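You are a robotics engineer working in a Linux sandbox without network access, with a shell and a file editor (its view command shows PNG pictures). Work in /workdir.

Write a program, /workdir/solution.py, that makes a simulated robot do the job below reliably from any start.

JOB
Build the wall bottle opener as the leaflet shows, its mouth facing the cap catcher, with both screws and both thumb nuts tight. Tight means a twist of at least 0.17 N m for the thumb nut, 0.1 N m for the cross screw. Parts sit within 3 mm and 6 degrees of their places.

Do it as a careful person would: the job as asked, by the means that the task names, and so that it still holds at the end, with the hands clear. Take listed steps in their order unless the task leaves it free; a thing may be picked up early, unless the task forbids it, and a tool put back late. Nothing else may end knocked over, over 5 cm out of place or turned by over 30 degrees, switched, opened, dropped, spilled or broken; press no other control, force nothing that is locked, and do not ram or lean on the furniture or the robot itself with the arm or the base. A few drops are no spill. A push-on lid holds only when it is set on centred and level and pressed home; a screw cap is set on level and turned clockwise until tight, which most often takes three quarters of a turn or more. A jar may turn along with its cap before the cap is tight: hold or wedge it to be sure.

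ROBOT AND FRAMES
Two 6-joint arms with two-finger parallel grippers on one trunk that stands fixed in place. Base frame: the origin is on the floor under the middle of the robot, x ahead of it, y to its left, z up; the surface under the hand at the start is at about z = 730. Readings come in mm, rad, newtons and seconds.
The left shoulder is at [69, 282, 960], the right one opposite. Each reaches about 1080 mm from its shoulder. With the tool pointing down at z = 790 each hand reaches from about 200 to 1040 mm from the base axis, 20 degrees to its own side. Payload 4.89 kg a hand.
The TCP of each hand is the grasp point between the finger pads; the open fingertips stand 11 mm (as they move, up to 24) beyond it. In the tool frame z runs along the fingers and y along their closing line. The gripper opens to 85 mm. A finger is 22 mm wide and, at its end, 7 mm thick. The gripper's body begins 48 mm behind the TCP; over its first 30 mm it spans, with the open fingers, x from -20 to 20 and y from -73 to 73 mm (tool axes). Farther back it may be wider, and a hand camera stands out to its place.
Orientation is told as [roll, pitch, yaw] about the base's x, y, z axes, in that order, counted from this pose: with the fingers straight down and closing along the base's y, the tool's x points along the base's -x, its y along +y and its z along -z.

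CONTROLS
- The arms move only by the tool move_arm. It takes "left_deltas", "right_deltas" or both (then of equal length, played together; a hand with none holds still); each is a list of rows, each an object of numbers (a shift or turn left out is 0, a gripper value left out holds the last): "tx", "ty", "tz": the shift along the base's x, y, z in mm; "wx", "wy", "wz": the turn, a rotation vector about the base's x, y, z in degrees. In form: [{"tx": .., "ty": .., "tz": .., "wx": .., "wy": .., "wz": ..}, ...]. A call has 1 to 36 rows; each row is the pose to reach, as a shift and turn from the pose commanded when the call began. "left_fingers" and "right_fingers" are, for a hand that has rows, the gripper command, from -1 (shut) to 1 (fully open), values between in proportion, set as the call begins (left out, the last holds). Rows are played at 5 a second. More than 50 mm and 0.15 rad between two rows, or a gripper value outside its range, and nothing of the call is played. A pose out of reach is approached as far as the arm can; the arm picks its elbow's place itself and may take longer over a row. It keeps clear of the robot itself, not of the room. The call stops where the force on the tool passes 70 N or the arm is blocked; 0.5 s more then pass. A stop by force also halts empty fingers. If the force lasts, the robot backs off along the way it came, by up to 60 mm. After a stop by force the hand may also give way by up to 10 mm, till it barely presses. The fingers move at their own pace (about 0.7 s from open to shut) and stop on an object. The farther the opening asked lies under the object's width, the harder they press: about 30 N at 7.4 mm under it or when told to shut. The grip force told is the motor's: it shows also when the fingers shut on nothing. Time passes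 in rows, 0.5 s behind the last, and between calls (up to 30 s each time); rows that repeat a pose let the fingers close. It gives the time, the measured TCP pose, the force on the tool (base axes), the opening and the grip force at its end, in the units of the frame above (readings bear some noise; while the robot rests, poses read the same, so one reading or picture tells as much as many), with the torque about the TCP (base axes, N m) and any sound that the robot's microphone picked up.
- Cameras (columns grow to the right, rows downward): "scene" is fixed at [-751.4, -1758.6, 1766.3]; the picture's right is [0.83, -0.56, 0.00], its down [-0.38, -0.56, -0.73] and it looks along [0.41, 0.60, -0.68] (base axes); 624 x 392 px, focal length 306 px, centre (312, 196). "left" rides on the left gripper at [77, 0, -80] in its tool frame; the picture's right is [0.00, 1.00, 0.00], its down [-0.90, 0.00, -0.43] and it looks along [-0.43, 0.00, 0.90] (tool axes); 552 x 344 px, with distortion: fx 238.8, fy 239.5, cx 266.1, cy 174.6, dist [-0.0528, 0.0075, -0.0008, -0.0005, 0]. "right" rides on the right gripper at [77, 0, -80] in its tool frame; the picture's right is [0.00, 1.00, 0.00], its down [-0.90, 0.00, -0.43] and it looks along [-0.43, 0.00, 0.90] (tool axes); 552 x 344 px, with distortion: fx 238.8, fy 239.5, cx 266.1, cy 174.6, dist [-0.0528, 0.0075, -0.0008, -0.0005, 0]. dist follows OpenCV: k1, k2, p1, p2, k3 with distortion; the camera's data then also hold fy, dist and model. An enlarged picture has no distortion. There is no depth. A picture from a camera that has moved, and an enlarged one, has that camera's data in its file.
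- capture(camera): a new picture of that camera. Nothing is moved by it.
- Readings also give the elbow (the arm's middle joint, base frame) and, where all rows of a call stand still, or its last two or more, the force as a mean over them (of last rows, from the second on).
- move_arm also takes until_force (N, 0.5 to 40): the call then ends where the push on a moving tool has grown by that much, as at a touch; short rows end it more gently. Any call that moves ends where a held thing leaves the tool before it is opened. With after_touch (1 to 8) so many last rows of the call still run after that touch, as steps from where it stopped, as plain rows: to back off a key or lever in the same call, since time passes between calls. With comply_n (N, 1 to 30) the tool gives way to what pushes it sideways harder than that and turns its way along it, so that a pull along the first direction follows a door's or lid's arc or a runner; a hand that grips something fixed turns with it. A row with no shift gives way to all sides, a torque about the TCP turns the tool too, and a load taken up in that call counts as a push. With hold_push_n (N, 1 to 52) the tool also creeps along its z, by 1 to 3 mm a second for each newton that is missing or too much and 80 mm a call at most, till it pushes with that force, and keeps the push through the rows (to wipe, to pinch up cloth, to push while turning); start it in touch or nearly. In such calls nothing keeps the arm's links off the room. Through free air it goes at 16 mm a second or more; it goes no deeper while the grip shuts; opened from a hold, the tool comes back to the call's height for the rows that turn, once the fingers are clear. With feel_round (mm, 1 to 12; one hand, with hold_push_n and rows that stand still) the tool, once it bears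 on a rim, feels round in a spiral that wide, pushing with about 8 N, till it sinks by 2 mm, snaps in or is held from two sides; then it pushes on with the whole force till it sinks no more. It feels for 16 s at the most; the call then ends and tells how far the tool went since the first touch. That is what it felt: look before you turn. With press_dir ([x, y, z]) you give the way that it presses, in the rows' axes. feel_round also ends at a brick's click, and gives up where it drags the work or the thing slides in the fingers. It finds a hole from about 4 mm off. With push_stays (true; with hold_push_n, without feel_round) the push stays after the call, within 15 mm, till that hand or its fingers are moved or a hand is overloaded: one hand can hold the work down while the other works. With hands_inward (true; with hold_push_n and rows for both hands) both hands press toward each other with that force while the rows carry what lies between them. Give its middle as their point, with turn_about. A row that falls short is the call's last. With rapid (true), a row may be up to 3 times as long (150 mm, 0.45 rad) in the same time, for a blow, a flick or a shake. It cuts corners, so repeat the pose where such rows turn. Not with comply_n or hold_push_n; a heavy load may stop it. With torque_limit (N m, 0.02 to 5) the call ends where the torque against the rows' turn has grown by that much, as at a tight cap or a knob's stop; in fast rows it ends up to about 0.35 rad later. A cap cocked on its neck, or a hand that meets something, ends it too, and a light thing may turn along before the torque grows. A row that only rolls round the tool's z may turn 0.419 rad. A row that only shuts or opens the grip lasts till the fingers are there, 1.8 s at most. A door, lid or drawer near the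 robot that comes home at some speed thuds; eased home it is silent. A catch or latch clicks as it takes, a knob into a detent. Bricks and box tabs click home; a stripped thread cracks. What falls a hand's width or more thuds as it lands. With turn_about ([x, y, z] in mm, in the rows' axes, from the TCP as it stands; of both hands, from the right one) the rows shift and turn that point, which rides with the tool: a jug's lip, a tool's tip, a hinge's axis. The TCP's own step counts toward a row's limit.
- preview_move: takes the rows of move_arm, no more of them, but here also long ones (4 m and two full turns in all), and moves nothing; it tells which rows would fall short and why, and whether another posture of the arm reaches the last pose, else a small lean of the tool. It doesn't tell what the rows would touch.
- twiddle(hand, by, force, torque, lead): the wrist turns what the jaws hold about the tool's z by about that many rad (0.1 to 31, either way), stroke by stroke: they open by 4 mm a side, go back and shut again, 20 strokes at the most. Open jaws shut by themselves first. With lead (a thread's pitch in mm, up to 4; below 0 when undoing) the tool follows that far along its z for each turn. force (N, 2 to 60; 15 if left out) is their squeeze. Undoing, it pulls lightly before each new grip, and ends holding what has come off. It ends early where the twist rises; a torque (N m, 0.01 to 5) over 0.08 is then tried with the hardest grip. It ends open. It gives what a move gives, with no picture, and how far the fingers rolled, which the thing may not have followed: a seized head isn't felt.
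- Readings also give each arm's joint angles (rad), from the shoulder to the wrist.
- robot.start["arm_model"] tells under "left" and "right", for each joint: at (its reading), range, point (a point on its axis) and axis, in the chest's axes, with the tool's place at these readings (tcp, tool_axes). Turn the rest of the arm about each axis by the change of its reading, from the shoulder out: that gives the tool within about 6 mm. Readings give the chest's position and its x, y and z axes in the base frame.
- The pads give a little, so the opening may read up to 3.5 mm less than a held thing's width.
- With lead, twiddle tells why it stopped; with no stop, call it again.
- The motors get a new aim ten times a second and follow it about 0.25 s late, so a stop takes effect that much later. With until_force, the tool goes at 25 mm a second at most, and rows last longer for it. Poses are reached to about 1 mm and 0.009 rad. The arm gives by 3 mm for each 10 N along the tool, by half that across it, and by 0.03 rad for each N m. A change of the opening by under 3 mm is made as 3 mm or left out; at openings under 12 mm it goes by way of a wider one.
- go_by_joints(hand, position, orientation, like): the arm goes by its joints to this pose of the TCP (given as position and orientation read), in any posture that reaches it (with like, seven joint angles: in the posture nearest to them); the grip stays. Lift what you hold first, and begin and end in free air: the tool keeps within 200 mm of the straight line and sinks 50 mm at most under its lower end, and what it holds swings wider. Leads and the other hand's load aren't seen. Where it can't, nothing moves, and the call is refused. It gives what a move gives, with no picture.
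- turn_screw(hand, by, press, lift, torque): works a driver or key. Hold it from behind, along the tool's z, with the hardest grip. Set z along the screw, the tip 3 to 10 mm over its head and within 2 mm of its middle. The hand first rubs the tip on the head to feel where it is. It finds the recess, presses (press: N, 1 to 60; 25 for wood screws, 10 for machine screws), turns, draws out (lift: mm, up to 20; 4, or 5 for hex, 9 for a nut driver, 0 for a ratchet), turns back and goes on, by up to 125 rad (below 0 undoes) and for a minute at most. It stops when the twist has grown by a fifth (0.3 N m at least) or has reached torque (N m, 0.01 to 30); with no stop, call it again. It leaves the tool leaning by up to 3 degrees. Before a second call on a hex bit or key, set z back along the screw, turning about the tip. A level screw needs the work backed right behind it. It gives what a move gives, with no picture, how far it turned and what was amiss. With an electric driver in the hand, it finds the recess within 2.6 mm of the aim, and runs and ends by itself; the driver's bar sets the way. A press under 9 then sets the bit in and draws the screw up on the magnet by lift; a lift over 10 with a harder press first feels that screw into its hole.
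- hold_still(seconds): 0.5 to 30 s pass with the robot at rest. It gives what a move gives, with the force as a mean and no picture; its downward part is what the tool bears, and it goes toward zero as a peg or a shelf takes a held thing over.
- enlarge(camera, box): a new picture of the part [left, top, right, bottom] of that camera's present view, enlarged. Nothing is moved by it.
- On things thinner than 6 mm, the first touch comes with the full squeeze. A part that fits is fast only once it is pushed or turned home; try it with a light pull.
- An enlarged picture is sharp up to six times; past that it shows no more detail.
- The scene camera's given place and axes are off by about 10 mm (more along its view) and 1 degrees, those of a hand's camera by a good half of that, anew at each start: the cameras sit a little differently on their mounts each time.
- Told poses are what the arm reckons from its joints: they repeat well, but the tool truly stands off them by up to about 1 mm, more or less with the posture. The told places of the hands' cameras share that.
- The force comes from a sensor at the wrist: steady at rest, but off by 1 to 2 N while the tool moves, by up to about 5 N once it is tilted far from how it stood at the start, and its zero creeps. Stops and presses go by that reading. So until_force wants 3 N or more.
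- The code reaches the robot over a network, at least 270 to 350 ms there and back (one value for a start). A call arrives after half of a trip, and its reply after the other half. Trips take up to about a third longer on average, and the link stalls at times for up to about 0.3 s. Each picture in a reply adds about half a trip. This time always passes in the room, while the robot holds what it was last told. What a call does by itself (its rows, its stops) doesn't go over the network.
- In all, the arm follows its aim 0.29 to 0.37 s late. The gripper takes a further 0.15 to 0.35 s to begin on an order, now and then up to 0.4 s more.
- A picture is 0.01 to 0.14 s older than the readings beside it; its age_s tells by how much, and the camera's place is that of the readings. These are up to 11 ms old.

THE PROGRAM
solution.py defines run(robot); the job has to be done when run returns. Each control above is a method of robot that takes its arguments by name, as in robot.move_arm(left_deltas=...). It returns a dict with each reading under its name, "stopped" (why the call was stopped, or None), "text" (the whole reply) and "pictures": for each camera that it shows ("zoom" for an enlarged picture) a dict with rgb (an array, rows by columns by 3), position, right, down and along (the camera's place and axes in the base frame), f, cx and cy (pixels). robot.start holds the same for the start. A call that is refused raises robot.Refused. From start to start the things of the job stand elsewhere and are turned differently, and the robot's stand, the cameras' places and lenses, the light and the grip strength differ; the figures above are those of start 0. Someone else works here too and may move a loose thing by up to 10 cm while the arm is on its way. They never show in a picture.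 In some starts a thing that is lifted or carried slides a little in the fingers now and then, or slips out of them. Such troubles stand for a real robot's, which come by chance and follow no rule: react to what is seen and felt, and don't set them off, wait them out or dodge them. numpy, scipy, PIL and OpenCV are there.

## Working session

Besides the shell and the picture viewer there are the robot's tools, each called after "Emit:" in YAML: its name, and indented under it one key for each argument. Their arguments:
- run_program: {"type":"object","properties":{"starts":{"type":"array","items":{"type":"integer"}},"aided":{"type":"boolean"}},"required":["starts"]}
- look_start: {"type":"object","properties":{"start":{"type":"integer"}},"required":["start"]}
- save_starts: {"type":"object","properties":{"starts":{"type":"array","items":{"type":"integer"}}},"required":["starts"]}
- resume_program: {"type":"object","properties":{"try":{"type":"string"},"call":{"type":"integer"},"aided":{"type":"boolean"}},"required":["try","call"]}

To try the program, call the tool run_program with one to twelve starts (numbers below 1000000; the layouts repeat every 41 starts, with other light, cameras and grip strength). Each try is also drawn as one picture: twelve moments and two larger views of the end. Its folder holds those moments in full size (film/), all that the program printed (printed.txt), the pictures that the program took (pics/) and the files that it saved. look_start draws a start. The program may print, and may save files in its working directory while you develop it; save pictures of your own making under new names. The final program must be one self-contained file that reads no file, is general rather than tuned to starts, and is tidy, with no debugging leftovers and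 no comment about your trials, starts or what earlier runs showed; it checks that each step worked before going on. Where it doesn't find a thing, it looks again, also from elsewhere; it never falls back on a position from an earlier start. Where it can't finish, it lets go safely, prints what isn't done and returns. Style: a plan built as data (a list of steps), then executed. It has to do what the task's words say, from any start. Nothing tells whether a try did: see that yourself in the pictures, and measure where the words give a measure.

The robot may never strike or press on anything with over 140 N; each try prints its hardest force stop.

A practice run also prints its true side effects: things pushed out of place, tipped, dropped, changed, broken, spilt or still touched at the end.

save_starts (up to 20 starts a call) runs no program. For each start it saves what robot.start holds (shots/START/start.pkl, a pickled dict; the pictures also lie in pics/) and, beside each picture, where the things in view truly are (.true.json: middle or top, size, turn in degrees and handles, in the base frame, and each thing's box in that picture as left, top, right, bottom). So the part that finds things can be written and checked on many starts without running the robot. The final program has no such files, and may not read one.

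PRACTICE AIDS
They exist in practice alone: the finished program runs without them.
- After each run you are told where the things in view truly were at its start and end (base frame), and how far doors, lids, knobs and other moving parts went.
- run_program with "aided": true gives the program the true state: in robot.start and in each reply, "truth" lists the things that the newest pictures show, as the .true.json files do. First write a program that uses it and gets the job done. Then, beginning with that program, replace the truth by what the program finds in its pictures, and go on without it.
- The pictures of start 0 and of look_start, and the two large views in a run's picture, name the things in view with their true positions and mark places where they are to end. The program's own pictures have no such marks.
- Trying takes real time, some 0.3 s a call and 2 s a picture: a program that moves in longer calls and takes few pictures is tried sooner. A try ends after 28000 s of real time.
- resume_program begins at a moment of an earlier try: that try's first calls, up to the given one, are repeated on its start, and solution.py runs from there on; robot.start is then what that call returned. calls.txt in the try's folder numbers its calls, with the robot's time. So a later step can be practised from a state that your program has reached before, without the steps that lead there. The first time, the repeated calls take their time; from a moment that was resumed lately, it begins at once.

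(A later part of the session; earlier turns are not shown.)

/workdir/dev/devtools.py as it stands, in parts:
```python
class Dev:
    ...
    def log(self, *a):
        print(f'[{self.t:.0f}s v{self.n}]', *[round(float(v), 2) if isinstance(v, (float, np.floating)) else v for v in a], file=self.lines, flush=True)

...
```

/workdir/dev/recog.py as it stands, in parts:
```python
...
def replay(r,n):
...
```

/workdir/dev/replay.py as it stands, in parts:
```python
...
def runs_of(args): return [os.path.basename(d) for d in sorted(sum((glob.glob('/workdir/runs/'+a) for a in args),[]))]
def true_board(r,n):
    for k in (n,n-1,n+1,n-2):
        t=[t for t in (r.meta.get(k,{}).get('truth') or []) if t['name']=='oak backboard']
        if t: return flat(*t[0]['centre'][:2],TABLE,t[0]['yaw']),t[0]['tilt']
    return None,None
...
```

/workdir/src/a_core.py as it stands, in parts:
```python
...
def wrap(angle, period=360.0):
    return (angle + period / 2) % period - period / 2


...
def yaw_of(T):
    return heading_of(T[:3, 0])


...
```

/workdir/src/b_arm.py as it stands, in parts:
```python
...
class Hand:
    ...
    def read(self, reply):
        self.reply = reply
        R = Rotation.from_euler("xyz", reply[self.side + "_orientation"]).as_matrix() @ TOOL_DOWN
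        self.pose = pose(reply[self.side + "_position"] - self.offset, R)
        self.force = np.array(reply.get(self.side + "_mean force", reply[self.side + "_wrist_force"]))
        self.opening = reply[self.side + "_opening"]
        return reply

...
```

```bash
cd /workdir && cat src/c_view.py
```

```text
# ---------------------------------------------------------------------------------------------------------------------
# Pictures, and fitting known shapes to them
# ---------------------------------------------------------------------------------------------------------------------


def block(x, y, z):
    """A box as its low and its high corner, from its three ranges."""
    return np.array([sorted(x), sorted(y), sorted(z)], float).T


def corners_of(box):
    return np.array(list(itertools.product(*box.T)))


def hidden(points, eye, boxes):
    """Which points lie behind or in one of the boxes, seen from the eye."""
    out = np.zeros(len(points), bool)
    ray = points - eye
    ray = np.where(np.abs(ray) < 1e-9, 1e-9, ray)
    for low, high in boxes:
        a, b = (low - eye) / ray, (high - eye) / ray
        enter, leave = np.minimum(a, b).max(1), np.maximum(a, b).min(1)
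        out |= (enter < leave) & (enter < 1) & (leave > 0)
    return out


def sample(image, uv, border=cv2.BORDER_CONSTANT):
    return cv2.remap(image, uv.astype(np.float32), None, cv2.INTER_LINEAR, borderMode=border)


def finger_boxes(opening, margin=0.0):
    """The fingers and their links, in the tool frame."""
    tip, m = fingertip(opening), margin
    boxes = [block((-20 - m, 20 + m), (-45 - m, 45 + m), (-80, -48 + m))]
    for s in (-1, 1):
        inner = opening / 2 - m
        boxes += [block((-11 - m, 11 + m), (s * inner, s * (opening / 2 + 7.5 + m)), (tip - 38, tip + m)),
                  block((-8 - m, 8 + m), (s * inner, s * (opening / 2 + 14 + m)), (tip - 38, tip - 6 + m)),
                  block((-14 - m, 14 + m), (s * inner, s * (opening / 2 + 27 + m)), (-70, tip - 39 + m)),
                  block((-20 - m, 20 + m), (s * 0.3 * inner, s * (62 + 0.12 * opening + m)), (-80, tip - 56 + m))]
    return boxes


# Colours are logarithms: red over green, green over blue and brightness, counted from the table's colour. Each material
# has a mean, a spread and the correlations between the three.
MATERIALS = {
    "table": ((0, 0, -0.04), (0.014, 0.017, 0.12), (0.5, -0.3, -0.3)),
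    "paper": ((-0.01, -0.03, 0.2), (0.017, 0.018, 0.08), (0.5, -0.1, -0.1)),
    "black": ((0.01, -0.03, -0.83), (0.016, 0.018, 0.14), (0.3, 0, 0)),
    "green": ((-0.38, 0.29, -0.43), (0.045, 0.052, 0.15), (-0.8, 0.5, -0.5)),
    "oak": ((0.23, 0.27, -0.24), (0.03, 0.051, 0.13), (0.5, -0.6, -0.2)),
    "maple": ((0.12, 0.19, -0.11), (0.044, 0.056, 0.29), (0.9, -0.8, -0.8)),
    "walnut": ((0.12, 0.11, -0.63), (0.024, 0.033, 0.23), (0.7, -0.2, -0.1)),
    "redwood": ((0.46, 0.04, -0.73), (0.054, 0.031, 0.14), (0.7, -0.3, -0.3)),
    "red": ((0.9, 0.02, -0.67), (0.144, 0.05, 0.29), (0.8, -0.8, -0.8)),
    "brass": ((0.2, 0.88, -0.52), (0.042, 0.097, 0.27), (0.7, -0.8, -0.6)),
}


def likelihood(colours, material):
    mean, spread, (ab, al, bl) = MATERIALS[material]
    whiten = np.linalg.cholesky(np.linalg.inv(np.outer(spread, spread) * [[1, ab, al], [ab, 1, bl], [al, bl, 1]])).T
    z = cv2.transform(colours, np.column_stack([whiten, -whiten @ mean]))
    return np.float32(np.linalg.det(whiten)) * cv2.pow(1 + cv2.transform(z * z, np.full((1, 3), 0.25)), -3.5)


class View:
    """An undistorted picture from a hand's camera, with the camera's place and what stands in front of it."""

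    def __init__(self, picture, hand):
        self.hand, self.rgb = hand, picture["rgb"].astype(np.float32)
        self.f, self.middle = picture["f"], vec(picture["cx"], picture["cy"])
        axes = Rotation.from_matrix(np.column_stack([picture["right"], picture["down"], picture["along"]])).as_matrix()
        self.reading = pose(hand.pose[:3, 3] + hand.offset, axes @ CAMERA_MOUNT[:3, :3].T)
        self.finger_boxes, self.screens = finger_boxes(hand.opening, 1.0), []
        self.tone = cv2.GaussianBlur(self.rgb + 25, (0, 0), 0.8)
        self.mount()

    def mount(self):
        """Places the camera by what is known of its hand."""
        self.tool = shifted(self.reading, -self.hand.offset)
        self.frame = self.tool @ CAMERA_MOUNT @ self.hand.lens_error

    @cached_property
    def colours(self):
        logs = np.log(cv2.GaussianBlur(self.rgb, (0, 0), 0.7) + 8)
        return cv2.transform(logs, np.array([[1, -1, 0], [0, 1, -1], [1 / 3] * 3]))

    @cached_property
    def likelihoods(self):
        return sum(likelihood(self.colours - self.hand.table_colour, material) for material in MATERIALS)

    def share(self, material, covered):
        """How likely each pixel is to show a material. Steel has no colour of its own: where known things cover the
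        table it is what is grey, and elsewhere what is grey, stands out from its surroundings and glitters."""
        colours = self.colours - self.hand.table_colour
        if material != "steel":
            return likelihood(colours, material) / self.likelihoods
        size, tint = colours.shape[1::-1], np.hypot(colours[..., 0] + 0.015, colours[..., 1] + 0.035)
        scale = self.scale(self.at_height(vec(*size) / 2, TABLE))
        grey = np.exp(-(tint / 0.13) ** 4)
        levels = np.clip(np.where(grey[..., None] > 0.5, colours, (0, 0, -0.2)) * 80 + 128, 0, 255).astype(np.uint8)
        small = cv2.resize(levels, None, None, 0.5 / scale, 0.5 / scale, cv2.INTER_AREA)
        surroundings = (cv2.resize(cv2.medianBlur(small, 13), size).astype(np.float32) - 128) / 80
        contrast = np.minimum(np.linalg.norm((colours - surroundings) * np.float32([10, 10, 3]), axis=-1), 1.5) * grey
        dy, dx = np.array(np.gradient(colours[..., 2])) * scale * cv2.erode(grey, np.ones((3, 3)))
        xx, xy, yy = (cv2.GaussianBlur(product, (0, 0), 3 * scale) for product in (dx * dx, dx * dy, dy * dy))
        glitter = np.clip((xx + yy - np.hypot(xx - yy, 2 * xy)) / 0.05 ** 2, 0, 1)
        if scale > 3:
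            light = cv2.GaussianBlur(colours[..., 2], (0, 0), 0.6)
            grain = cv2.GaussianBlur((light - cv2.GaussianBlur(light, (0, 0), 0.45 * scale)) ** 2, (0, 0), 0.45 * scale)
            contrast = grey * grain ** 2 / (grain ** 2 + max(0.02 ** 2, 6 * np.median(grain)) ** 2)
        on_things = np.exp(-(tint / np.maximum(0.55 * cv2.GaussianBlur(tint, (0, 0), 8 * scale), 0.05)) ** 4)
        return np.minimum(cv2.GaussianBlur(np.maximum(contrast * glitter, covered * on_things), (0, 0), 0.6 * scale), 1)

    def outline(self, screens, margin=0.0):
        """The pixels that show boxes, each given with its pose."""
        mask = np.zeros(self.rgb.shape[:2], np.uint8)
        for T, box in screens:
            corners = apply(T, corners_of(box + [[-margin], [margin]]))
            if self.scale(corners).max() > 0:
                pixels = np.clip(self.project(corners), -9999, 9999).round().astype(np.int32)
                cv2.fillConvexPoly(mask, cv2.convexHull(pixels), 1)
        return mask > 0

    @property
    def eye(self):
        return self.frame[:3, 3]

    def project(self, points):
        p = apply(inv(self.frame), points)
        return self.f * p[..., :2] / np.maximum(p[..., 2:], 1) + self.middle - 0.5

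    def rays(self, pixels):
        xy = (np.asarray(pixels, float) + 0.5 - self.middle) / self.f
        return np.concatenate([xy, np.ones_like(xy[..., :1])], -1) @ self.frame[:3, :3].T

    def at_height(self, pixels, z):
        ray = self.rays(pixels)
        return self.eye + ray * (z - self.eye[2]) / ray[..., 2:]

    def scale(self, point):
        """Pixels for each mm at a point."""
        return self.f / apply(inv(self.frame), point)[..., 2]

    def sees(self, points, border=3):
        uv = self.project(points)
        seen = np.all((uv > border) & (uv < vec(*self.rgb.shape[1::-1]) - 1 - border), axis=1)
        for T, boxes in [(self.tool, self.finger_boxes)] + self.screens:
            seen &= ~hidden(apply(inv(T), points), apply(inv(T), self.eye), boxes)
        return seen

    def steps(self, uv, normal, reach):
        """How strongly the colour changes along each normal, for offsets within the reach."""
        offsets = np.arange(-np.ceil(reach) - 1, np.ceil(reach) + 1.1, 0.5)
        line = uv[:, None] + normal[:, None] * offsets[None, :, None]
        tangent = normal[:, None, ::-1] * vec(1, -1)
        tones = sum(sample(self.tone, line + k * tangent, cv2.BORDER_REPLICATE) for k in (-1.5, 0, 1.5)) / 3
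        change = (tones[:, 2:] - tones[:, :-2]) / ndimage.uniform_filter1d(tones, 25, axis=1, mode="nearest")[:, 1:-1]
        grey = change.mean(2, keepdims=True)
        return offsets[1:-1], np.sqrt(grey[..., 0] ** 2 + 6 * ((change - grey) ** 2).mean(2))


class Shape:
    """The edges of a rigid thing, in its own frame, and the boxes that hide them."""

    def __init__(self, bevel=0.0):
        self.bevel = bevel
        self.rows = np.zeros((0, 4, 3))
        self.boxes = []

    def line(self, a, b, face_a=Z, face_b=Z, spacing=2.5, inset=1.0):
        a, b = vec(*a), vec(*b)
        length = np.linalg.norm(b - a)
        at = np.linspace(inset, length - inset, max(2, int(length / spacing)))
        self.rows = np.r_[self.rows, [[a + s * unit(b - a), unit(b - a), face_a, face_b] for s in at]]

    def ring(self, centre, radius, count=20, face=Z):
        spokes = [along(a) for a in np.arange(count) * 360 / count]
        self.rows = np.r_[self.rows, [[centre + radius * s, np.cross(Z, s), face, face] for s in spokes]]

    def rim(self, x, y, z):
        corners = [(x[0], y[0], z), (x[1], y[0], z), (x[1], y[1], z), (x[0], y[1], z)]
        for a, b in zip(corners, corners[1:] + corners[:1]):
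            self.line(a, b)

    def solid(self, x, y, z, foot=True):
        """The twelve edges of a box, or the eight above its foot."""
        box = block(x, y, z)
        self.boxes.append(box + [[0.2], [-0.2]])
        for axis, i, j in itertools.product(range(3), (0, 1), (0, 1)):
            u, v = (axis + 1) % 3, (axis + 2) % 3
            a, b = box.copy()
            a[u] = b[u] = box[i, u]
            a[v] = b[v] = box[j, v]
            if foot or b[2] > box[0, 2]:
                self.line(a, b, np.eye(3)[u] * (2 * i - 1), np.eye(3)[v] * (2 * j - 1))

    def edges(self, eye):
        """The points and directions of the edges that show from an eye."""
        points, tangents, face_a, face_b = self.rows.transpose(1, 0, 2)
        a, b = dot(unit(eye - points), face_a), dot(unit(eye - points), face_b)
        shows = (np.maximum(a, b) > 0.05) & ~hidden(points, eye, self.boxes)
        share = np.where(np.minimum(a, b) > 0, 0.5, (a > b) == (a + b > 0))[:, None]
        cut = self.bevel * (dot(face_a, face_b) < 0.5)[:, None] * (share * face_a + (1 - share) * face_b)
        return (points - cut)[shows], tangents[shows]


class Round:
    """The edges of a turned thing, from its outline: (radius, height) from the foot up. Rings are further circles, as
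    (radius, height, the way their face looks)."""

    def __init__(self, outline, rings=(), spacing=1.0):
        self.outline, self.spacing = np.array(outline, float), spacing
        slope = unit(np.diff(self.outline, axis=0))
        self.normals = slope[:, ::-1] * vec(1, -1)
        circles = [(*self.outline[i + 1], self.normals[i], self.normals[i + 1])
                   for i in range(len(slope) - 1) if slope[i] @ slope[i + 1] < 0.85]
        circles += [(r, z, vec(*face), vec(*face)) for r, z, face in rings]
        self.rows = np.array([[r * s + z * Z, np.cross(Z, s), a[0] * s + a[1] * Z, b[0] * s + b[1] * Z]
                              for r, z, a, b in circles
                              for s in map(along, np.linspace(0, 360, max(10, int(6 * r / spacing)), endpoint=False))])

    def edges(self, eye):
        points, tangents, face_a, face_b = self.rows.transpose(1, 0, 2)
        sight = unit(eye - points)
        shows = np.maximum(dot(sight, face_a), dot(sight, face_b)) > 0.05
        points, tangents = [points[shows]], [tangents[shows]]
        for a, b, (out, up) in zip(self.outline, self.outline[1:], self.normals):
            length = np.linalg.norm(b - a)
            cosine = (a[0] * out - (eye[2] - a[1]) * up) / max(out * np.hypot(*eye[:2]), 1e-9)
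            if abs(cosine) < 1 and length > 1.5 * self.spacing:
                for sign in (-1, 1):
                    spoke = along(heading_of(eye) + sign * np.degrees(np.arccos(cosine)))
                    ends = np.array([r * spoke + z * Z for r, z in (a, b)])
                    count = int(length / self.spacing * 1.5)
                    points.append(ends[0] + np.outer((np.arange(count) + 0.5) / count, ends[1] - ends[0]))
                    tangents.append(np.tile(unit(ends[1] - ends[0]), (count, 1)))
        points, tangents = np.concatenate(points), np.concatenate(tangents)
        path = points[:, None] + unit(eye - points)[:, None] * (self.spacing * np.arange(1, 25))[:, None]
        radius = np.interp(path[..., 2], *self.outline.T[::-1], left=0, right=0)
        shows = ~np.any(np.hypot(path[..., 0], path[..., 1]) < radius - 0.3, axis=1)
        return points[shows], tangents[shows]


class Assembly:
    """The edges of things that are fitted together, as far as they do not hide each other. Members are pairs of a kind
    and its place."""

    def __init__(self, members):
        self.members = members

    def edges(self, eye):
        shown = []
        for kind, place in self.members:
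            points, tangents = kind.shape.edges(apply(inv(place), eye))
            points, tangents = apply(place, points), tangents @ place[:3, :3].T
            covered = np.zeros(len(points), bool)
            for other, back in ((other, inv(T)) for other, T in self.members if T is not place):
                covered |= hidden(apply(back, points), apply(back, eye), [box for _, box in other.bulk])
            shown.append((points[~covered], tangents[~covered]))
        return map(np.concatenate, zip(*shown))


def nudge(T, delta):
    return T @ pose(delta[:3], turn(delta[3:]))


def match_edges(view, shape, T, reach):
    """Finds the picture's edge across each edge point of the shape, within so many mm."""
    points, tangents = shape.edges(apply(inv(T), view.eye))
    seen = view.sees(apply(T, points))
    points, tangents = points[seen], tangents[seen]
    if len(points) == 0:
        return points, np.zeros((0, 2)), np.zeros(0), np.zeros(0)
    uv = view.project(apply(T, points))
    normal = unit(view.project(apply(T, points + 0.2 * tangents)) - uv)[:, ::-1] * vec(1, -1)
    reach = max(reach * view.scale(apply(T, points.mean(0))), 2.0)
    offsets, step = view.steps(uv, normal, reach)
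    peaks = (step[:, 1:-1] >= step[:, :-2]) & (step[:, 1:-1] > step[:, 2:])
    worth = np.sqrt(step[:, 1:-1]) * peaks * np.exp(-(offsets[1:-1] / reach) ** 2)
    best, row = worth.argmax(1) + 1, np.arange(len(uv))
    before, peak, after = step[row, best - 1], step[row, best], step[row, best + 1]
    offset = offsets[best] + 0.25 * (after - before) / np.maximum(2 * peak - before - after, 1e-6)
    weight = np.clip((peak - 0.012) / 0.05, 0, 1) * peaks[row, best - 1]
    return points, normal, (uv * normal).sum(1) + offset * (weight > 0), weight


@dataclass
class Fit:
    pose: np.ndarray
    support: float
    count: int


def fit(views, shape, start, slack, reaches, about, lens_slack=(0,) * 6):
    """Moves a shape till its edges lie on the pictures' edges. Slack is the likely error of the start along and about
    the axes of a frame; with lens_slack the camera's place on its hand is found too."""
    inner = inv(about) @ start
    sigma = vec(*slack, *lens_slack)
    free = np.flatnonzero(sigma)
    frames = [view.frame for view in views]
    delta = np.zeros(12)

    def placed(d):
        return nudge(about, d[:6]) @ inner

    def misses(d, matches):
        out, T = [], placed(d)
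        for view, frame, (points, normal, target, _) in zip(views, frames, matches):
            view.frame = nudge(frame, d[6:]) if any(lens_slack) else frame
            out.append((view.project(apply(T, points)) * normal).sum(1) - target)
        return np.concatenate(out)

    for reach in reaches:
        matches = [match_edges(view, shape, placed(delta), reach) for view in views]
        weight = np.concatenate([m[3] for m in matches])
        if len(weight) < 8:
            return Fit(start, 0.0, 0)
        pixel = np.concatenate([np.full(len(m[3]), view.scale(start[:3, 3])) for view, m in zip(views, matches)])
        slope = np.column_stack([misses(delta + 0.01 * np.eye(12)[i], matches) for i in free])
        miss = misses(delta, matches)
        slope = (slope - miss[:, None]) / 0.01
        change = np.zeros(len(free))
        for width in (1.0, 0.6, 0.4, 0.3, 0.3):
            trust = weight / (1 + ((miss + slope @ change) / np.maximum(width * reach * pixel, 0.5)) ** 2) ** 2
            trust /= np.maximum(pixel / 3, 1) ** 2
            normal_matrix = slope.T @ (slope * trust[:, None]) + np.diag(sigma[free] ** -2.0)
            change = -np.linalg.solve(normal_matrix, slope.T @ (trust * miss) + delta[free] / sigma[free] ** 2)
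        delta[free] += change
        miss = misses(delta, matches)
    agrees = np.abs(miss) < np.maximum(0.5 * reaches[-1] * pixel, 0.9)
    return Fit(placed(delta), float(np.mean(agrees * np.minimum(2 * weight, 1))), len(miss))
```

```bash
cd /workdir && sed -n 1,343p src/g_bench.py
```

```text
# ---------------------------------------------------------------------------------------------------------------------
# The bench: where things are, and how the hands move over them, look at them, take them and put them down
# ---------------------------------------------------------------------------------------------------------------------

WORK_AREA = vec(380, -560), vec(1180, 520)
OVERVIEW = [(540, 380, 0), (720, 380, 0), (840, 380, 14), (820, 130, 14), (720, 130, 0), (540, 130, 0)]
MEETING = vec(580, 0, 940)


@dataclass
class Load:
    thing: Thing
    grip: Grip
    held: np.ndarray
    doubtful: bool = False


def level(T):
    """The same pose of a turned thing, spun about its axis till its y is level."""
    axis = T[:3, 2]
    y = unit(np.cross(Z, axis)) if abs(axis[2]) < 0.9999 else unit(np.cross(axis, X))
    return pose(T[:3, 3], np.column_stack([np.cross(y, axis), y, axis]))


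def spun(kind, T, angle):
    """A pose turned about the vertical through the thing's middle."""
    middle = apply(T, kind.middle)
    return pose(middle, turn(Z * angle)) @ pose(-middle) @ T


def nearest_twin(kind, T, goal):
    """The pose that is the same as the goal for this kind and takes the least turn from a pose."""
    if kind.turned:
        return pose(goal[:3, 3], swing(T[:3, 2], goal[:3, 2]) @ T[:3, :3])
    return min((goal @ twin for twin in kind.twins), key=lambda twin: gap(twin, T)[1])


def sits_at(kind, T, goal):
    """Whether a thing is seen to be where it belongs: each corner of it, or the middle and the axis of a turned one."""
    goal, points = nearest_twin(kind, T, goal), [kind.middle] if kind.turned else kind.corners
    off = apply(T, points) - apply(goal, points)
    return np.linalg.norm(off[:, :2], axis=1).max() < 3 and np.abs(off[:, 2]).max() < 3.4 and gap(T, goal)[1] < 20


def slips(axis, *amounts):
    """Nudges along one of the six ways to move, each amount in both directions."""
    return [np.eye(6)[axis] * amount * sign for amount in amounts for sign in (1, -1)]


class Bench:
    def __init__(self, robot):
        self.robot = robot
        self.hands = left, right = Hand(robot, "left"), Hand(robot, "right")
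        left.mate, right.mate = right, left
        self.things, self.shunned = [], []
        self.surveyed, self.upset, self.stuck = False, False, False

    def all(self, kind):
        return [thing for thing in self.things if thing.kind is kind]

    @property
    def board(self):
        return self.all(BOARD)[0]

    @property
    def empty_hands(self):
        return [hand for hand in self.hands if not hand.load]

    def fitted(self, kind, place):
        return next((thing for thing in self.all(kind)
                     if thing.place is not None and np.allclose(thing.place[:2, 3], place[:2, 3])), None)

    def parts_on(self, thing):
        return [part for part in self.things if part.place is not None and thing.kind is BOARD]

    def holder(self, kind):
        return next((hand for hand in self.hands if hand.load and hand.load.thing.kind is kind), None)

    def update(self):
        """What is fitted goes with the board, and what is held with its hand."""
        for thing in self.things:
            if thing.place is not None:
                thing.pose = self.board.pose @ thing.place
        for hand in self.hands:
            if hand.load:
                hand.load.thing.pose = hand.pose @ hand.load.held

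    def standing(self, *without):
        """What is known to stand on the table. The board counts even while it is lost."""
        self.update()
        without += tuple(hand.load.thing for hand in self.hands if hand.load)
        return [thing for thing in self.things if thing not in without and (thing.kind is BOARD or not thing.lost)
                and not (thing.place is not None and self.board in without)]

    def relief(self, *without):
        return Relief(self.standing(*without))

    # Moving about

    def lift_for(self, hand, poses, relief, opening, cruise=36.0):
        """How much higher than each pose the hand and its load have to be to pass over everything that is known, and at
        a cruising height over the table."""
        poses = np.array(poses)
        spans = sorted((hand.opening, hand.opening if opening is None else opening))
        room = relief.room(hand, poses, *spans, margin=8) - 12
        lowest = poses[:, 2, 3] + 24 * poses[:, 2, 2] - 11
        if hand.load:
            points = carried(poses @ hand.load.held, hand.load.thing.kind.skin)
            room = np.minimum(room, relief.above(points, 8) - (12 if hand.load.grip in DRIVER_BUTT else 22))
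            lowest = np.minimum(lowest, points[..., 2].min(1))
        return -np.minimum(room, lowest - TABLE - cruise)

    def travel(self, hand, goal, opening=None):
        """Goes to a pose while the other hand waits aside. A pose that is not reached is shunned from then on."""
        self.park(hand.mate)
        self.shunned.append(goal)
        self.cross(hand, goal, opening)
        self.shunned.pop()

    def park(self, hand):
        rest = pose((400, 600 * hand.sign, 1000), tool_axes())
        if gap(hand.aim, rest)[0] > 10:
            self.cross(hand, rest)

    def cross(self, hand, goal, opening=None):
        """Goes up, across and down to a pose, if need be by way of a point nearer to the shoulder."""
        relief, start = self.relief(), hand.aim
        middle = (start[:3, 3] + goal[:3, 3]) / 2
        toward_base = unit((hand.base - middle) * vec(1, 1, 0))
        detours = [middle + toward_base * distance + Z * 40 for distance in (0, 100, 200, -100)]
        for via in [[]] + [[pose(p, tool_axes(hand.heading(p)))] for p in detours]:
            stages = [start] + via + [goal]
            line = np.array([start] + [T for a, b in zip(stages, stages[1:]) for T in hand.between(a, b, 9, 2)])
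            away = np.min([np.linalg.norm(line[:, :2, 3] - end[:2, 3], axis=1) for end in (start, goal)], axis=0)
            lift = self.lift_for(hand, line, relief, opening, np.clip(away - 10, 36, 100))
            floor = ndimage.maximum_filter1d((line[:, 2, 3] + lift) * (lift > 0), 9)
            floor = np.minimum(np.maximum.accumulate(floor), np.maximum.accumulate(floor[::-1])[::-1])
            line = shifted(line, np.outer(np.maximum(floor - line[:, 2, 3], 0), Z))
            if hand.reaches(line, -3).all():
                break
        else:
            raise Setback(f"the {hand.side} hand has no way there")
        corners = [line[0], *line[4:-1:4], line[-1]]
        across = [T for a, b in zip(corners, corners[1:]) for T in hand.between(a, b, 48, 8.2)]
        rise = hand.between(start, line[0], 20) + [line[0]] if gap(start, line[0])[0] > 1 else []
        sink = [line[-1]] * 2 + hand.between(line[-1], goal, 20) if gap(goal, line[-1])[0] > 1 else []
        if rise and opening is not None:
            hand.follow(rise)
            rise = []
        hand.follow(rise + across + sink, opening)

    # Looking

    def fit(self, thing, views, slack, reaches=(5, 3, 2, 1, 0.7), start=None, about=None, sweeps=(), enough=0.85,
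            shape=None, **options):
        """Fits a thing to pictures, leaving out what other things hide; the board counts with the parts on it. The
        slack counts about the base's axes through the thing's middle, unless a frame is given. Till the fit is good
        enough, each sweep tries the best so far anew with each of its nudges."""
        self.update()
        start = thing.pose if start is None else start
        middle, parts = apply(start, thing.kind.middle), [part for part in self.parts_on(thing) if not part.kind.turned]
        if thing.kind is BOARD:
            shape = Assembly([(BOARD, pose())] + [(part.kind, part.place) for part in parts])
        near = [other for other in self.things
                if other not in (thing, *parts) and other.kind is not LEAFLET and not other.lost
                and np.linalg.norm(other.middle - middle) < other.kind.radius + thing.kind.radius + 80]
        for view in views:
            view.screens = [(T, [box]) for other in near for T, box in other.boxes]
            view.screens += [(hand.pose, finger_boxes(hand.opening, 3)) for hand in self.hands
                             if hand.load and hand.load.thing is thing and hand is not view.hand]
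        about, shape = pose(middle) if about is None else about, shape or thing.kind.shape
        best = fit(views, shape, start, slack, reaches, about, **options)
        for sweep in sweeps:
            for change in sweep:
                if best.support < enough:
                    other = fit(views, shape, nudge(about, change) @ inv(about) @ start, slack, reaches, about)
                    best = other if other.support > best.support + 0.02 and other.count > 0.7 * best.count else best
            start = best.pose
        DEV.fit(thing, views, start, best)  # DEV
        return best

    def align(self, views):
        """Shifts each picture's camera till the board lies right in it, so that the pictures agree on what is near
        it."""
        for view in views:
            seen = self.fit(self.board, [view], (1.5, 1.5, 1.5, 0.1, 0.1, 0.2), (3, 2, 1, 0.7, 0.5))
            if seen.support > 0.6 and seen.count > 60:
                view.frame = self.board.pose @ inv(seen.pose) @ view.frame

    def overview(self):
        """Pictures of the whole table."""
        views = []
        for hand in self.empty_hands:
            for x, y, lean in OVERVIEW:
                self.travel(hand, pose((x, y * hand.sign, 1060), tool_axes(0, lean)), MAX_OPENING)
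                views.append(hand.look())
            if hand.table_colour is None:
                near = [views[-6], views[-5], views[-2], views[-1]]
                hand.table_colour = np.median([view.colours[::4, ::4] for view in near], axis=(0, 1, 2))
        return views

    def vantages(self, hand, point, span, relief):
        """Tool poses from which the camera sees a point, the best first."""
        heading, found = hand.heading(point), []
        yaws, leans = range(-135, 136, 45), (0, 15, 30, 42)
        for yaw, lean, offset, extra in itertools.product(yaws, leans, (25, -20), (0, 45, 100)):
            R = tool_axes(heading + yaw, lean, heading)
            T = pose(point - R @ vec(offset, 0, 65 + 0.35 * span + extra), R)
            cost = lean / 20 + abs(yaw) / 150 + extra / 40 + (offset < 0) / 2
            found.append((cost + 2 * failures(T, self.shunned), T))
        poses = np.array([T for _, T in sorted(found, key=lambda pair: pair[0])])
        poses = poses[hand.reaches(poses, 5)]
        poses = poses[relief.room(hand, poses, 85, 85, margin=8) > 12]
        return sorted(poses, key=lambda T: not relief.shows(point, apply(T, CAMERA_MOUNT[:3, 3])))

    def watch(self, hand, point):
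        """Has the other hand's camera see a point from the side, as square as it can to how this hand's camera sees it.
        Tells whether it can."""
        watcher, relief, options = hand.mate, self.relief(), []
        seen_along = heading_of(point - apply(hand.pose, CAMERA_MOUNT[:3, 3]))
        for aside, distance, lean in itertools.product(range(-16, 81, 16), (400, 470, 330), (25, 12, 38)):
            heading = heading_of(point - watcher.base) - watcher.sign * aside
            R = tool_axes(heading, lean, heading)
            T = pose(point - R @ apply(CAMERA_MOUNT, Z * distance), R)
            apart = np.linalg.norm(apply(T, -Z * WRIST_TO_TCP) - apply(hand.pose, -Z * WRIST_TO_TCP))
            if apart > 260 and watcher.reaches(T, 10) and relief.room(watcher, T[None], 85, 85, margin=8)[0] > 12:
                askew = wrap(heading - seen_along - 90, 180)
                cost = (askew / 30) ** 2 + abs(lean - 25) / 13 + abs(distance - 400) / 100
                options.append((cost + 2 * failures(T, self.shunned), T))
        if not options:
            return False
        _, T = min(options, key=lambda option: option[0])
        if gap(T, watcher.aim)[0] > 40:
            self.shunned.append(T)
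            self.cross(watcher, T, MAX_OPENING)
            self.shunned.pop()
        self.check_grip(hand)
        return True

    def look_at(self, point, span, thing=None):
        """Two pictures, from two sides, of a place or of a thing that is thought to be there."""
        relief = self.relief(thing)
        point = np.r_[point[:2], max(point[2], relief.at(point) + 2)]
        for hand in sorted(self.empty_hands, key=lambda hand: np.linalg.norm(point - hand.base)):
            poses = self.vantages(hand, point, span, relief)
            sights = [apply(T, CAMERA_MOUNT[:3, 3]) - point for T in poses]
            if len(poses) > 1:
                views, aside = [], (T for T, sight in zip(poses, sights) if angle_between(sight, sights[0]) > 34)
                for T in (next(aside, poses[-1]), poses[0]):
                    self.travel(hand, T, MAX_OPENING)
                    views.append(hand.look(point, span))
                return views
        return []

    def sightings(self, thing, views, area=WORK_AREA):
        """Rough poses at which pictures from afar seem to show a thing, the likeliest first."""
        search = Search(thing.kind, views, self.standing(thing), self.parts_on(thing))
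        found = search.guesses(self.relief(thing), *np.clip(area, *WORK_AREA), loose=False)
        return [guesses for guesses in found if guesses[0].fill > 0.1]

    def spot(self, thing, views):
        """Finds roughly where a thing lies in pictures of the whole table, or else counts it as lost."""
        sightings = self.sightings(thing, views)
        if sightings:
            guesses = [guess for guess in sightings[0] if guess.area >= 0.75 * sightings[0][0].area]
            guesses = [guess for guess in guesses if guess.rest == min(other.rest for other in guesses)]
            fits = [self.fit(thing, guess.views, (8, 8, 0, 0, 0, 6), (8, 5, 3, 2, 1.5, 1), guess.pose)
                    for guess in guesses]
            best, guess = max(zip(fits, guesses), key=lambda pair: pair[0].support + pair[1].area / guesses[0].area)
            thing.pose = guess.pose if thing.kind is SCREW else best.pose
        thing.lost = not sightings

    def whereabouts(self, thing):
        """Where a thing may be: where it was, round about there, or anywhere on the table."""
        kind, last = thing.kind, thing.middle
        if not thing.lost:
            yield thing.pose
        thing.lost, reach = True, 200 + kind.radius
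        views = self.look_at(np.r_[last[:2], TABLE], 300 + kind.radius)
        round_about = last[:2] - reach, last[:2] + reach
        yield from (guesses[0].pose for guesses in self.sightings(thing, views, round_about)[:3])
        yield from (guesses[0].pose for guesses in self.sightings(thing, self.overview())[:6])

    def inspect(self, thing, hints=()):
        """Finds just how a loose thing lies. Hints are further poses in which it may be."""
        tried, best = [], (0, None)
        for T in self.whereabouts(thing):
            middle = apply(T, thing.kind.middle)
            if sum(np.linalg.norm(middle - p) < 8 for p in tried) < 2:
                tried.append(middle)
                best = max(best, self.recognise(thing, T, hints), key=lambda result: result[0])
                if best[0] > (0.7 if thing.kind is BOARD else 0.47):
                    break
        if best[0] < 0.35:
            raise Setback(f"the {thing.kind.name} is not to be found")
        thing.pose, thing.lost = level(best[1]) if thing.kind.turned else best[1], False

    def recognise(self, thing, rough, hints):
        """Looks closely at a thing that is thought to lie at a rough pose: how well it shows there, and in which
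        pose."""
        kind, middle = thing.kind, apply(rough, thing.kind.middle)
        views = self.look_at(middle, 2 * kind.radius + 40, thing)
        if not views:
            return 0, rough
        known = self.standing(thing)
        for other in known:
            if other.place is None and np.linalg.norm(other.middle - middle) < other.kind.radius + kind.radius + 25:
                seen = self.fit(other, views, (1.5, 1.5, 0, 0, 0, 1), (3, 2, 1, 0.7))
                other.pose = seen.pose if seen.support > 0.5 and seen.count > 30 else other.pose
                if other is self.board:
                    self.align(views)
        search = Search(kind, views, self.standing(thing), self.parts_on(thing))
        relief, reach = Relief(known), kind.radius + 15
        guesses = sum(search.guesses(relief, middle[:2] - reach, middle[:2] + reach, loose=kind is not BOARD)[:2], [])
        most = max([guess.area for guess in guesses] + [0.2 * kind.radius ** 2])
        guesses = [guess for guess in guesses if guess.area > 0.6 * most]
        starts = [(T, True) for T in (rough, *hints) if np.linalg.norm(apply(T, kind.middle) - middle) < reach]
        for resting, count in ((True, 9), (False, 3)):
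            starts += [(guess.pose, resting) for guess in guesses if (guess.rest is not None) == resting][:count]
        reaches = np.clip(kind.radius / 5, 2.5, 6) * vec(1, 0.7, 0.45, 0.3, 0.2) + 0.15

        def judge(start, resting, sweeps=()):
            slack = (4, 4, 0.5, 0, 0, 15) if resting else (4, 4, 4, 10, 10, 15)
            about = flat(*apply(start, kind.middle), yaw_of(start))
            seen = self.fit(thing, views, slack, reaches, start, about, sweeps)
            T = shifted(seen.pose, Z * resting * (start[2, 3] - seen.pose[2, 3]))
            area, fill = search.cover(T, views)
            sunk = T[2, 3] + kind.lowest(T[:3, :3]) < TABLE - 2.5
            floats = relief.above(apply(T, kind.skin), 1) > 2.5
            hinted = kind.turned and any(sits_at(kind, T, hint) for hint in hints)
            merit = seen.support + 0.5 * min(area / most, 1.2) + 0.07 * resting + 0.15 * hinted - sunk - 0.3 * floats
            return merit, seen.support, fill, T, resting

        found = [judge(*start) for start in starts]
        *_, T, resting = max(found, key=lambda entry: entry[0])
        sweeps = [slips(0, *reaches[0] * np.arange(1, 2 + kind.radius // 45)), slips(1, reaches[0])]
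        found += [judge(spun(kind, T, 180), resting), judge(T, resting, sweeps)]
        _, support, fill, T, _ = max(found, key=lambda entry: entry[0])
        DEV.recognised(self, thing, views, found, starts)  # DEV
        return support * (fill > 0.1 or support > 0.7), T
```

```bash
cd /workdir && cat dev/replay.py; head -30 runs/030_start161/log.txt | cut -c1-220; grep -h " lens " runs/0[23]*/log.txt | awk '{print $4,$5,$6}' | sort -k3 -n | tail -15
```

```text
"""Helpers to rebuild the bench at a moment of a try."""
__name__='x'
import sys
args=sys.argv[1:]; sys.argv=['x']
exec(open('/workdir/dev/planall.py').read())
import re
rb=Rb(); rb.start=pickle.load(open('/workdir/shots/0/start.pkl','rb'))
DEV.log=lambda *a:None; DEV.dump=lambda **k:None
def runs_of(args): return [os.path.basename(d) for d in sorted(sum((glob.glob('/workdir/runs/'+a) for a in args),[]))]
def true_board(r,n):
    for k in (n,n-1,n+1,n-2):
        t=[t for t in (r.meta.get(k,{}).get('truth') or []) if t['name']=='oak backboard']
        if t: return flat(*t[0]['centre'][:2],TABLE,t[0]['yaw']),t[0]['tilt']
    return None,None
def bench_at(r,n):
    things,st=r.things(n); b=Bench(rb); b.things=things; b.state=st
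    T,_=true_board(r,n)
    if T is not None: b.board.pose=T
    b.update(); DEV.latest=r.meta[n]['truth'] or []
    return b
def lines(name,pattern):
    L=open(f'/workdir/runs/{name}/log.txt').read().split('\n')
    for i,l in enumerate(L):
        m=re.match(r'\[\d+s v(\d+)\]\s+'+pattern,l)
        if m: yield int(m[1]),m,L[i+1],l
[0s v0] STEP look over the table cpu 1
[58s v16] lens right 0.97 48 [ 3.51 -2.59  6.23] [ 0.49  0.32 -0.49] [0.   0.   1.02]
[93s v20] lens left 0.98 1 [ 0.23 -0.78 -1.31] [0.66 0.51 0.07] [ 0.47 -0.47 -0.36]
[120s v22] recognised screwdriver left support 0.68 fill 0.73 at [936. 353. 744.]  scores [ 1.22  1.24  0.77  0.78  0.63  0.66  1.24 -0.35  0.7   0.15  1.24]
[120s v22]   survey backboard  [641. 169. 771.] 
[120s v22]   survey leaflet  [1115.   35.  870.] 
[120s v22]   survey leaflet  [1100.  700.  868.] 
[120s v22]   survey panel rack  [ 694. -239.  743.] 
[120s v22]   survey side panel  [ 670. -198.  766.] 
[120s v22]   survey side panel  [ 694. -239.  766.] 
[120s v22]   survey bottom panel  [ 719. -280.  762.] 
[120s v22]   survey nut board  [962.  22. 743.] 
[120s v22]   survey screw block  [963. 181. 741.] 
[120s v22]   survey opener  [635. -52. 746.] 
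[120s v22]   survey slat  [795. -43. 736.] 
[120s v22]   survey slat  [ 918. -202.  736.] 
[120s v22]   survey thumb nut  [871. -95. 738.] 
[120s v22]   survey thumb nut  [1030. -215.  738.] 
[120s v22]   survey screwdriver  [936. 353. 744.] 
[120s v22]   survey screw  [860. 232. 734.] 
[120s v22]   survey screw  [933. 116. 734.] 
[120s v22] STEP seat the opener in its pocket cpu 35
[142s v24] recognised opener right support 0.92 fill 0.81 at [636. -52. 746.]  scores [1.5  1.5  1.3  1.3  0.62 0.61 0.72 0.19 1.42 1.29 1.31 1.5 ]
[142s v24] leg opener left grip 1 last lean 0
[154s v25]   last look opener support 0.63 243 moved [-0.39 -0.81  0.31] 
[162s v25] grasp opener left opening 41.9 of 42.0 force [-0.21  0.27  0.58]
[164s v25] weight opener [0.09 0.16 2.55]
[166s v26]   load opener support 0.71 157 slid [ 0.1  -0.08  0.  ] [-0.05  1.14 -0.14] 
[171s v27]   board backboard support 0.9 152 moved [ 0.81 -0.3   0.12] 
[171s v28]   load opener support 0.76 156 slid [0.13 0.15 0.04] [-0.08  0.3  -0.29] 
left 0.96 9
right 0.98 9
right 0.94 10
right 0.94 10
right 0.95 10
right 0.97 10
right 0.97 13
right 0.6 14
right 0.63 14
right 0.65 14
right 0.75 14
right 0.98 15
right 0.98 20
right 0.97 48
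right 0.97 49
```

```bash
cd /workdir && grep -n "def survey" -A60 src/h_jobs.py | head -130; cat > dev/tcal3.py <<'E'
exec(open('/workdir/dev/replay.py').read())
for name in runs_of(args):
    r=Run(name)
    start=[x for x in r.get('fit',16) if x['kind']=='backboard'][0]['start']
    T,_=true_board(r,16)
    L=[l for l in open(f'/workdir/runs/{name}/log.txt') if ' lens right' in l][0].split()
    print(name,(start[:3,3]-T[:3,3]).round(1) if T is not None else None, round(float(wrap(yaw_of(start)-yaw_of(T))),1) if T is not None else None,L[4:6],flush=True)
E
python3 dev/tcal3.py '030*' '029*'
```

```text
58:def survey(bench, _):
59-    """Finds the board, sets both cameras right by it, and then finds everything else."""
60-    def add(kind, needed=True):
61-        thing = Thing(kind, pose(MEETING), lost=True)
62-        bench.spot(thing, views)
63-        if needed or not thing.lost:
64-            bench.things.append(thing)
65-        return thing
66-
67-    bench.things = []
68-    views = bench.overview()
69-    if add(BOARD).lost:
70-        raise Setback("the backboard is not to be seen")
71-    bench.things += find_leaflets(bench, views)
72-    for hand in bench.hands[::-1]:
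73-        bench.calibrate(hand, first=hand is bench.hands[-1])
74-    for view in views:
75-        view.mount()
76-    bench.things = [bench.board]
77-    bench.things += find_leaflets(bench, views)
78-    rack = add(RACK, needed=False)
79-    for kind in (SIDE, SIDE, BOTTOM) if rack.lost else ():
80-        add(kind)
81-    if not rack.lost:
82-        bench.things += panels_in(bench, rack, views)
83-    for kind in (NUT_BOARD, SCREW_BLOCK):
84-        add(kind, needed=False)
85-    for kind in (OPENER, SLAT, SLAT, NUT, NUT):
86-        add(kind)
87-    bench.inspect(add(DRIVER))
88-    for kind in (SCREW, SCREW):
89-        add(kind)
90-    bench.surveyed = True
91-    DEV.surveyed(bench)  # DEV
92-
93-
94-def panels_in(bench, rack, views):
95-    """The three panels in their rack; the bottom is the one that best fits the smaller outline."""
96-    slots = [rack.pose @ pose((x, 0, RACK_FLOOR)) for x in RACK_SLOTS]
97-    fits = [[bench.fit(Thing(kind, T), views, (2, 2, 0, 0, 0, 2)) for kind in (SIDE, BOTTOM)] for T in slots]
98-    odd = np.argmax([bottom.support - side.support for side, bottom in fits])
99-    return [Thing(BOTTOM, bottom.pose) if i == odd else Thing(SIDE, side.pose) for i, (side, bottom) in enumerate(fits)]
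100-
101-
102-def driving_pose(hand, tip):
103-    """The tool's pose with the driver upright and its tip at a point."""
104-    return pose(tip + Z * DRIVER_BUTT[0].tool[2, 3], tool_axes(hand.heading(tip)))
105-
106-
107-def driving_spare(bench, hand):
108-    """How much reach a hand has to spare with the driver over the screws."""
109-    poses = np.array([driving_pose(hand, apply(bench.board.pose, (POCKET_X, y, 50))) for y in both(SCREW_Y)])
110-    return next((spare for spare in range(40, -100, -2) if hand.reaches(poses, spare).all()), -100)
111-
112-
113-def draw_board_near(bench, point, distance):
114-    """Draws a point of the board toward the hand that is nearer to it."""
115-    bench.inspect(bench.board)
116-    hand = min(bench.hands, key=lambda hand: np.linalg.norm(apply(bench.board.pose, point) - hand.base))
117-    bench.shove(bench.board, apply(bench.board.pose, [point + X * x for x in (0, -25, 25, -50, 50)]), distance, [hand])
118-    bench.inspect(bench.board)
029_start132 None None ['0.97', '5']
029_start140 None None ['0.98', '5']
029_start142 None None ['0.97', '1']
029_start143 None None ['0.98', '1']
029_start144 None None ['0.94', '1']
029_start145 None None ['0.98', '7']
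029_start146 None None ['0.97', '13']
029_start147 None None ['0.95', '1']
029_start148 None None ['0.97', '1']
029_start149 None None ['0.96', '4']
029_start150 None None ['0.96', '1']
029_start151 None None ['0.96', '1']
030_start145 None None ['0.98', '9']
030_start149 None None ['0.97', '7']
030_start152 None None ['0.97', '5']
030_start153 None None ['0.91', '1']
030_start154 None None ['0.96', '1']
030_start155 None None ['0.98', '6']
030_start156 None None ['0.98', '1']
030_start157 None None ['0.97', '1']
030_start158 None None ['0.98', '1']
030_start159 None None ['0.97', '1']
030_start160 None None ['0.96', '1']
030_start161 None None ['0.97', '48']
```

```bash
cd /workdir && cat > dev/tcal3.py <<'E'
exec(open('/workdir/dev/replay.py').read())
for name in runs_of(args):
    r=Run(name)
    F=[x for x in r.get('fit',16) if x['kind']=='backboard']
    start=F[0]['start']; k=[k for k in F[-1].keys()]
    T=[x for x in r.get('fit',20) if x['kind']=='backboard'][0]['start']
    L=[l for l in open(f'/workdir/runs/{name}/log.txt') if ' lens right' in l][0].strip()
    print(name,(inv(T)@start)[:3,3].round(1), round(float(wrap(yaw_of(start)-yaw_of(T))),1),L[20:],flush=True)
E
python3 dev/tcal3.py '030*' '029*'
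```

```text
029_start132 [-3.5  1.6  0. ] -0.4  0.97 5 [-4.77 -6.74  4.35] [0.33 0.03 0.34] [0.   0.   0.22]
029_start140 [-4.8  9.   0. ] 0.3  0.98 5 [-7.04 -1.07 -1.97] [0.18 0.28 0.03] [-0.   -0.   -0.66]
029_start142 [1.6 3.9 0. ] 0.4  0.97 1 [ 0.03 -4.14 -9.23] [-0.23 -0.27  0.39] [0.   0.   0.48]
029_start143 [ 2.4 -0.8  0. ] -0.2  0.98 1 [ 0.26  0.54 -4.6 ] [ 0.17  0.15 -0.32] [0.   0.   0.15]
029_start144 [-0.9 -5.7  0. ] 1.3  0.94 1 [ 2.95  7.13 10.6 ] [ 0.28 -0.3   0.18] [0.   0.   1.68]
029_start145 [-0.8 11.6  0. ] 0.8  0.98 7 [-8.91  0.06 -9.4 ] [-0.14 -0.82  0.12] [-0.   -0.   -1.37]
029_start146 [5.5 2.6 0. ] -0.6  0.97 13 [ 4.88  1.3  -1.1 ] [ 0.26 -0.    0.58] [0.   0.   0.34]
029_start147 [-3.6 -1.1  0. ] -1.1  0.95 1 [  0.7   -1.56 -11.15] [-0.06 -0.83  0.38] [0.   0.   0.03]
029_start148 [-4.1  0.6  0. ] 0.0  0.97 1 [ 0.33  1.43 -4.1 ] [ 0.27 -0.05 -0.03] [0.   0.   0.47]
029_start149 [-3.3 -3.7  0. ] 0.1  0.96 4 [ 4.14 -2.66 17.72] [-0.1  -0.36 -0.19] [0.   0.   0.67]
029_start150 [-7.1 -0.5  0. ] -0.3  0.96 1 [ 1.41 -1.81 -1.97] [ 0.13 -0.04  0.51] [-0.   -0.   -0.82]
029_start151 [ 3.8 -3.1  0. ] -1.0  0.96 1 [ 1.85 -3.75  5.17] [-0.03 -0.53  0.13] [-0.   -0.   -0.42]
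030_start145 [-0.7 11.5  0. ] 0.4  0.98 9 [ -9.82   0.77 -10.54] [-0.13 -0.59 -0.12] [0.   0.   0.07]
030_start149 [-3.4 -3.9  0. ] 0.4  0.97 7 [ 4.64 -3.49 18.45] [-0.12 -0.48 -0.02] [-0.   -0.   -0.24]
030_start152 [ 2.8 -5.3  0. ] -1.6  0.97 5 [ 1.21  5.53 16.  ] [-0.26 -0.12  0.22] [0.   0.   0.65]
030_start153 [ 0.5 -2.2  0. ] 2.2  0.91 1 [-7.91 -2.02 -8.02] [-0.52  0.35 -0.42] [0.   0.   1.02]
030_start154 [ 0.9 -2.7  0. ] 2.3  0.96 1 [ 2.07 -0.7  -1.15] [ 0.28 -0.14 -0.38] [0.   0.   0.17]
030_start155 [2.3 8.6 0. ] 1.7  0.98 6 [-2.74  1.06  0.58] [ 0.04 -0.41 -0.23] [0.   0.   0.88]
030_start156 [-8.7 -6.1  0. ] 1.3  0.98 1 [ 0.69 -2.53 -5.73] [-0.39  0.19 -0.27] [0.   0.   1.18]
030_start157 [-5.6  0.3  0. ] -1.5  0.97 1 [3.6  0.65 6.81] [ 0.01 -0.21  0.12] [0.   0.   0.44]
030_start158 [-1.3 -0.6  0. ] 0.1  0.98 1 [-0.21  1.04  0.65] [ 0.1  -0.12  0.18] [-0.   -0.   -0.55]
030_start159 [ 6.1 -3.8  0. ] 0.6  0.97 1 [ -5.09  -0.38 -11.55] [-0.17 -0.79  0.44] [0.   0.   0.93]
030_start160 [0.6 4.  0. ] -0.3  0.96 1 [-2.1   2.37 -2.29] [-0.3   0.11 -0.01] [0.   0.   0.07]
030_start161 [-42.4  -1.8   0. ] -0.4  0.97 48 [ 3.51 -2.59  6.23] [ 0.49  0.32 -0.49] [0.   0.   1.02]
```

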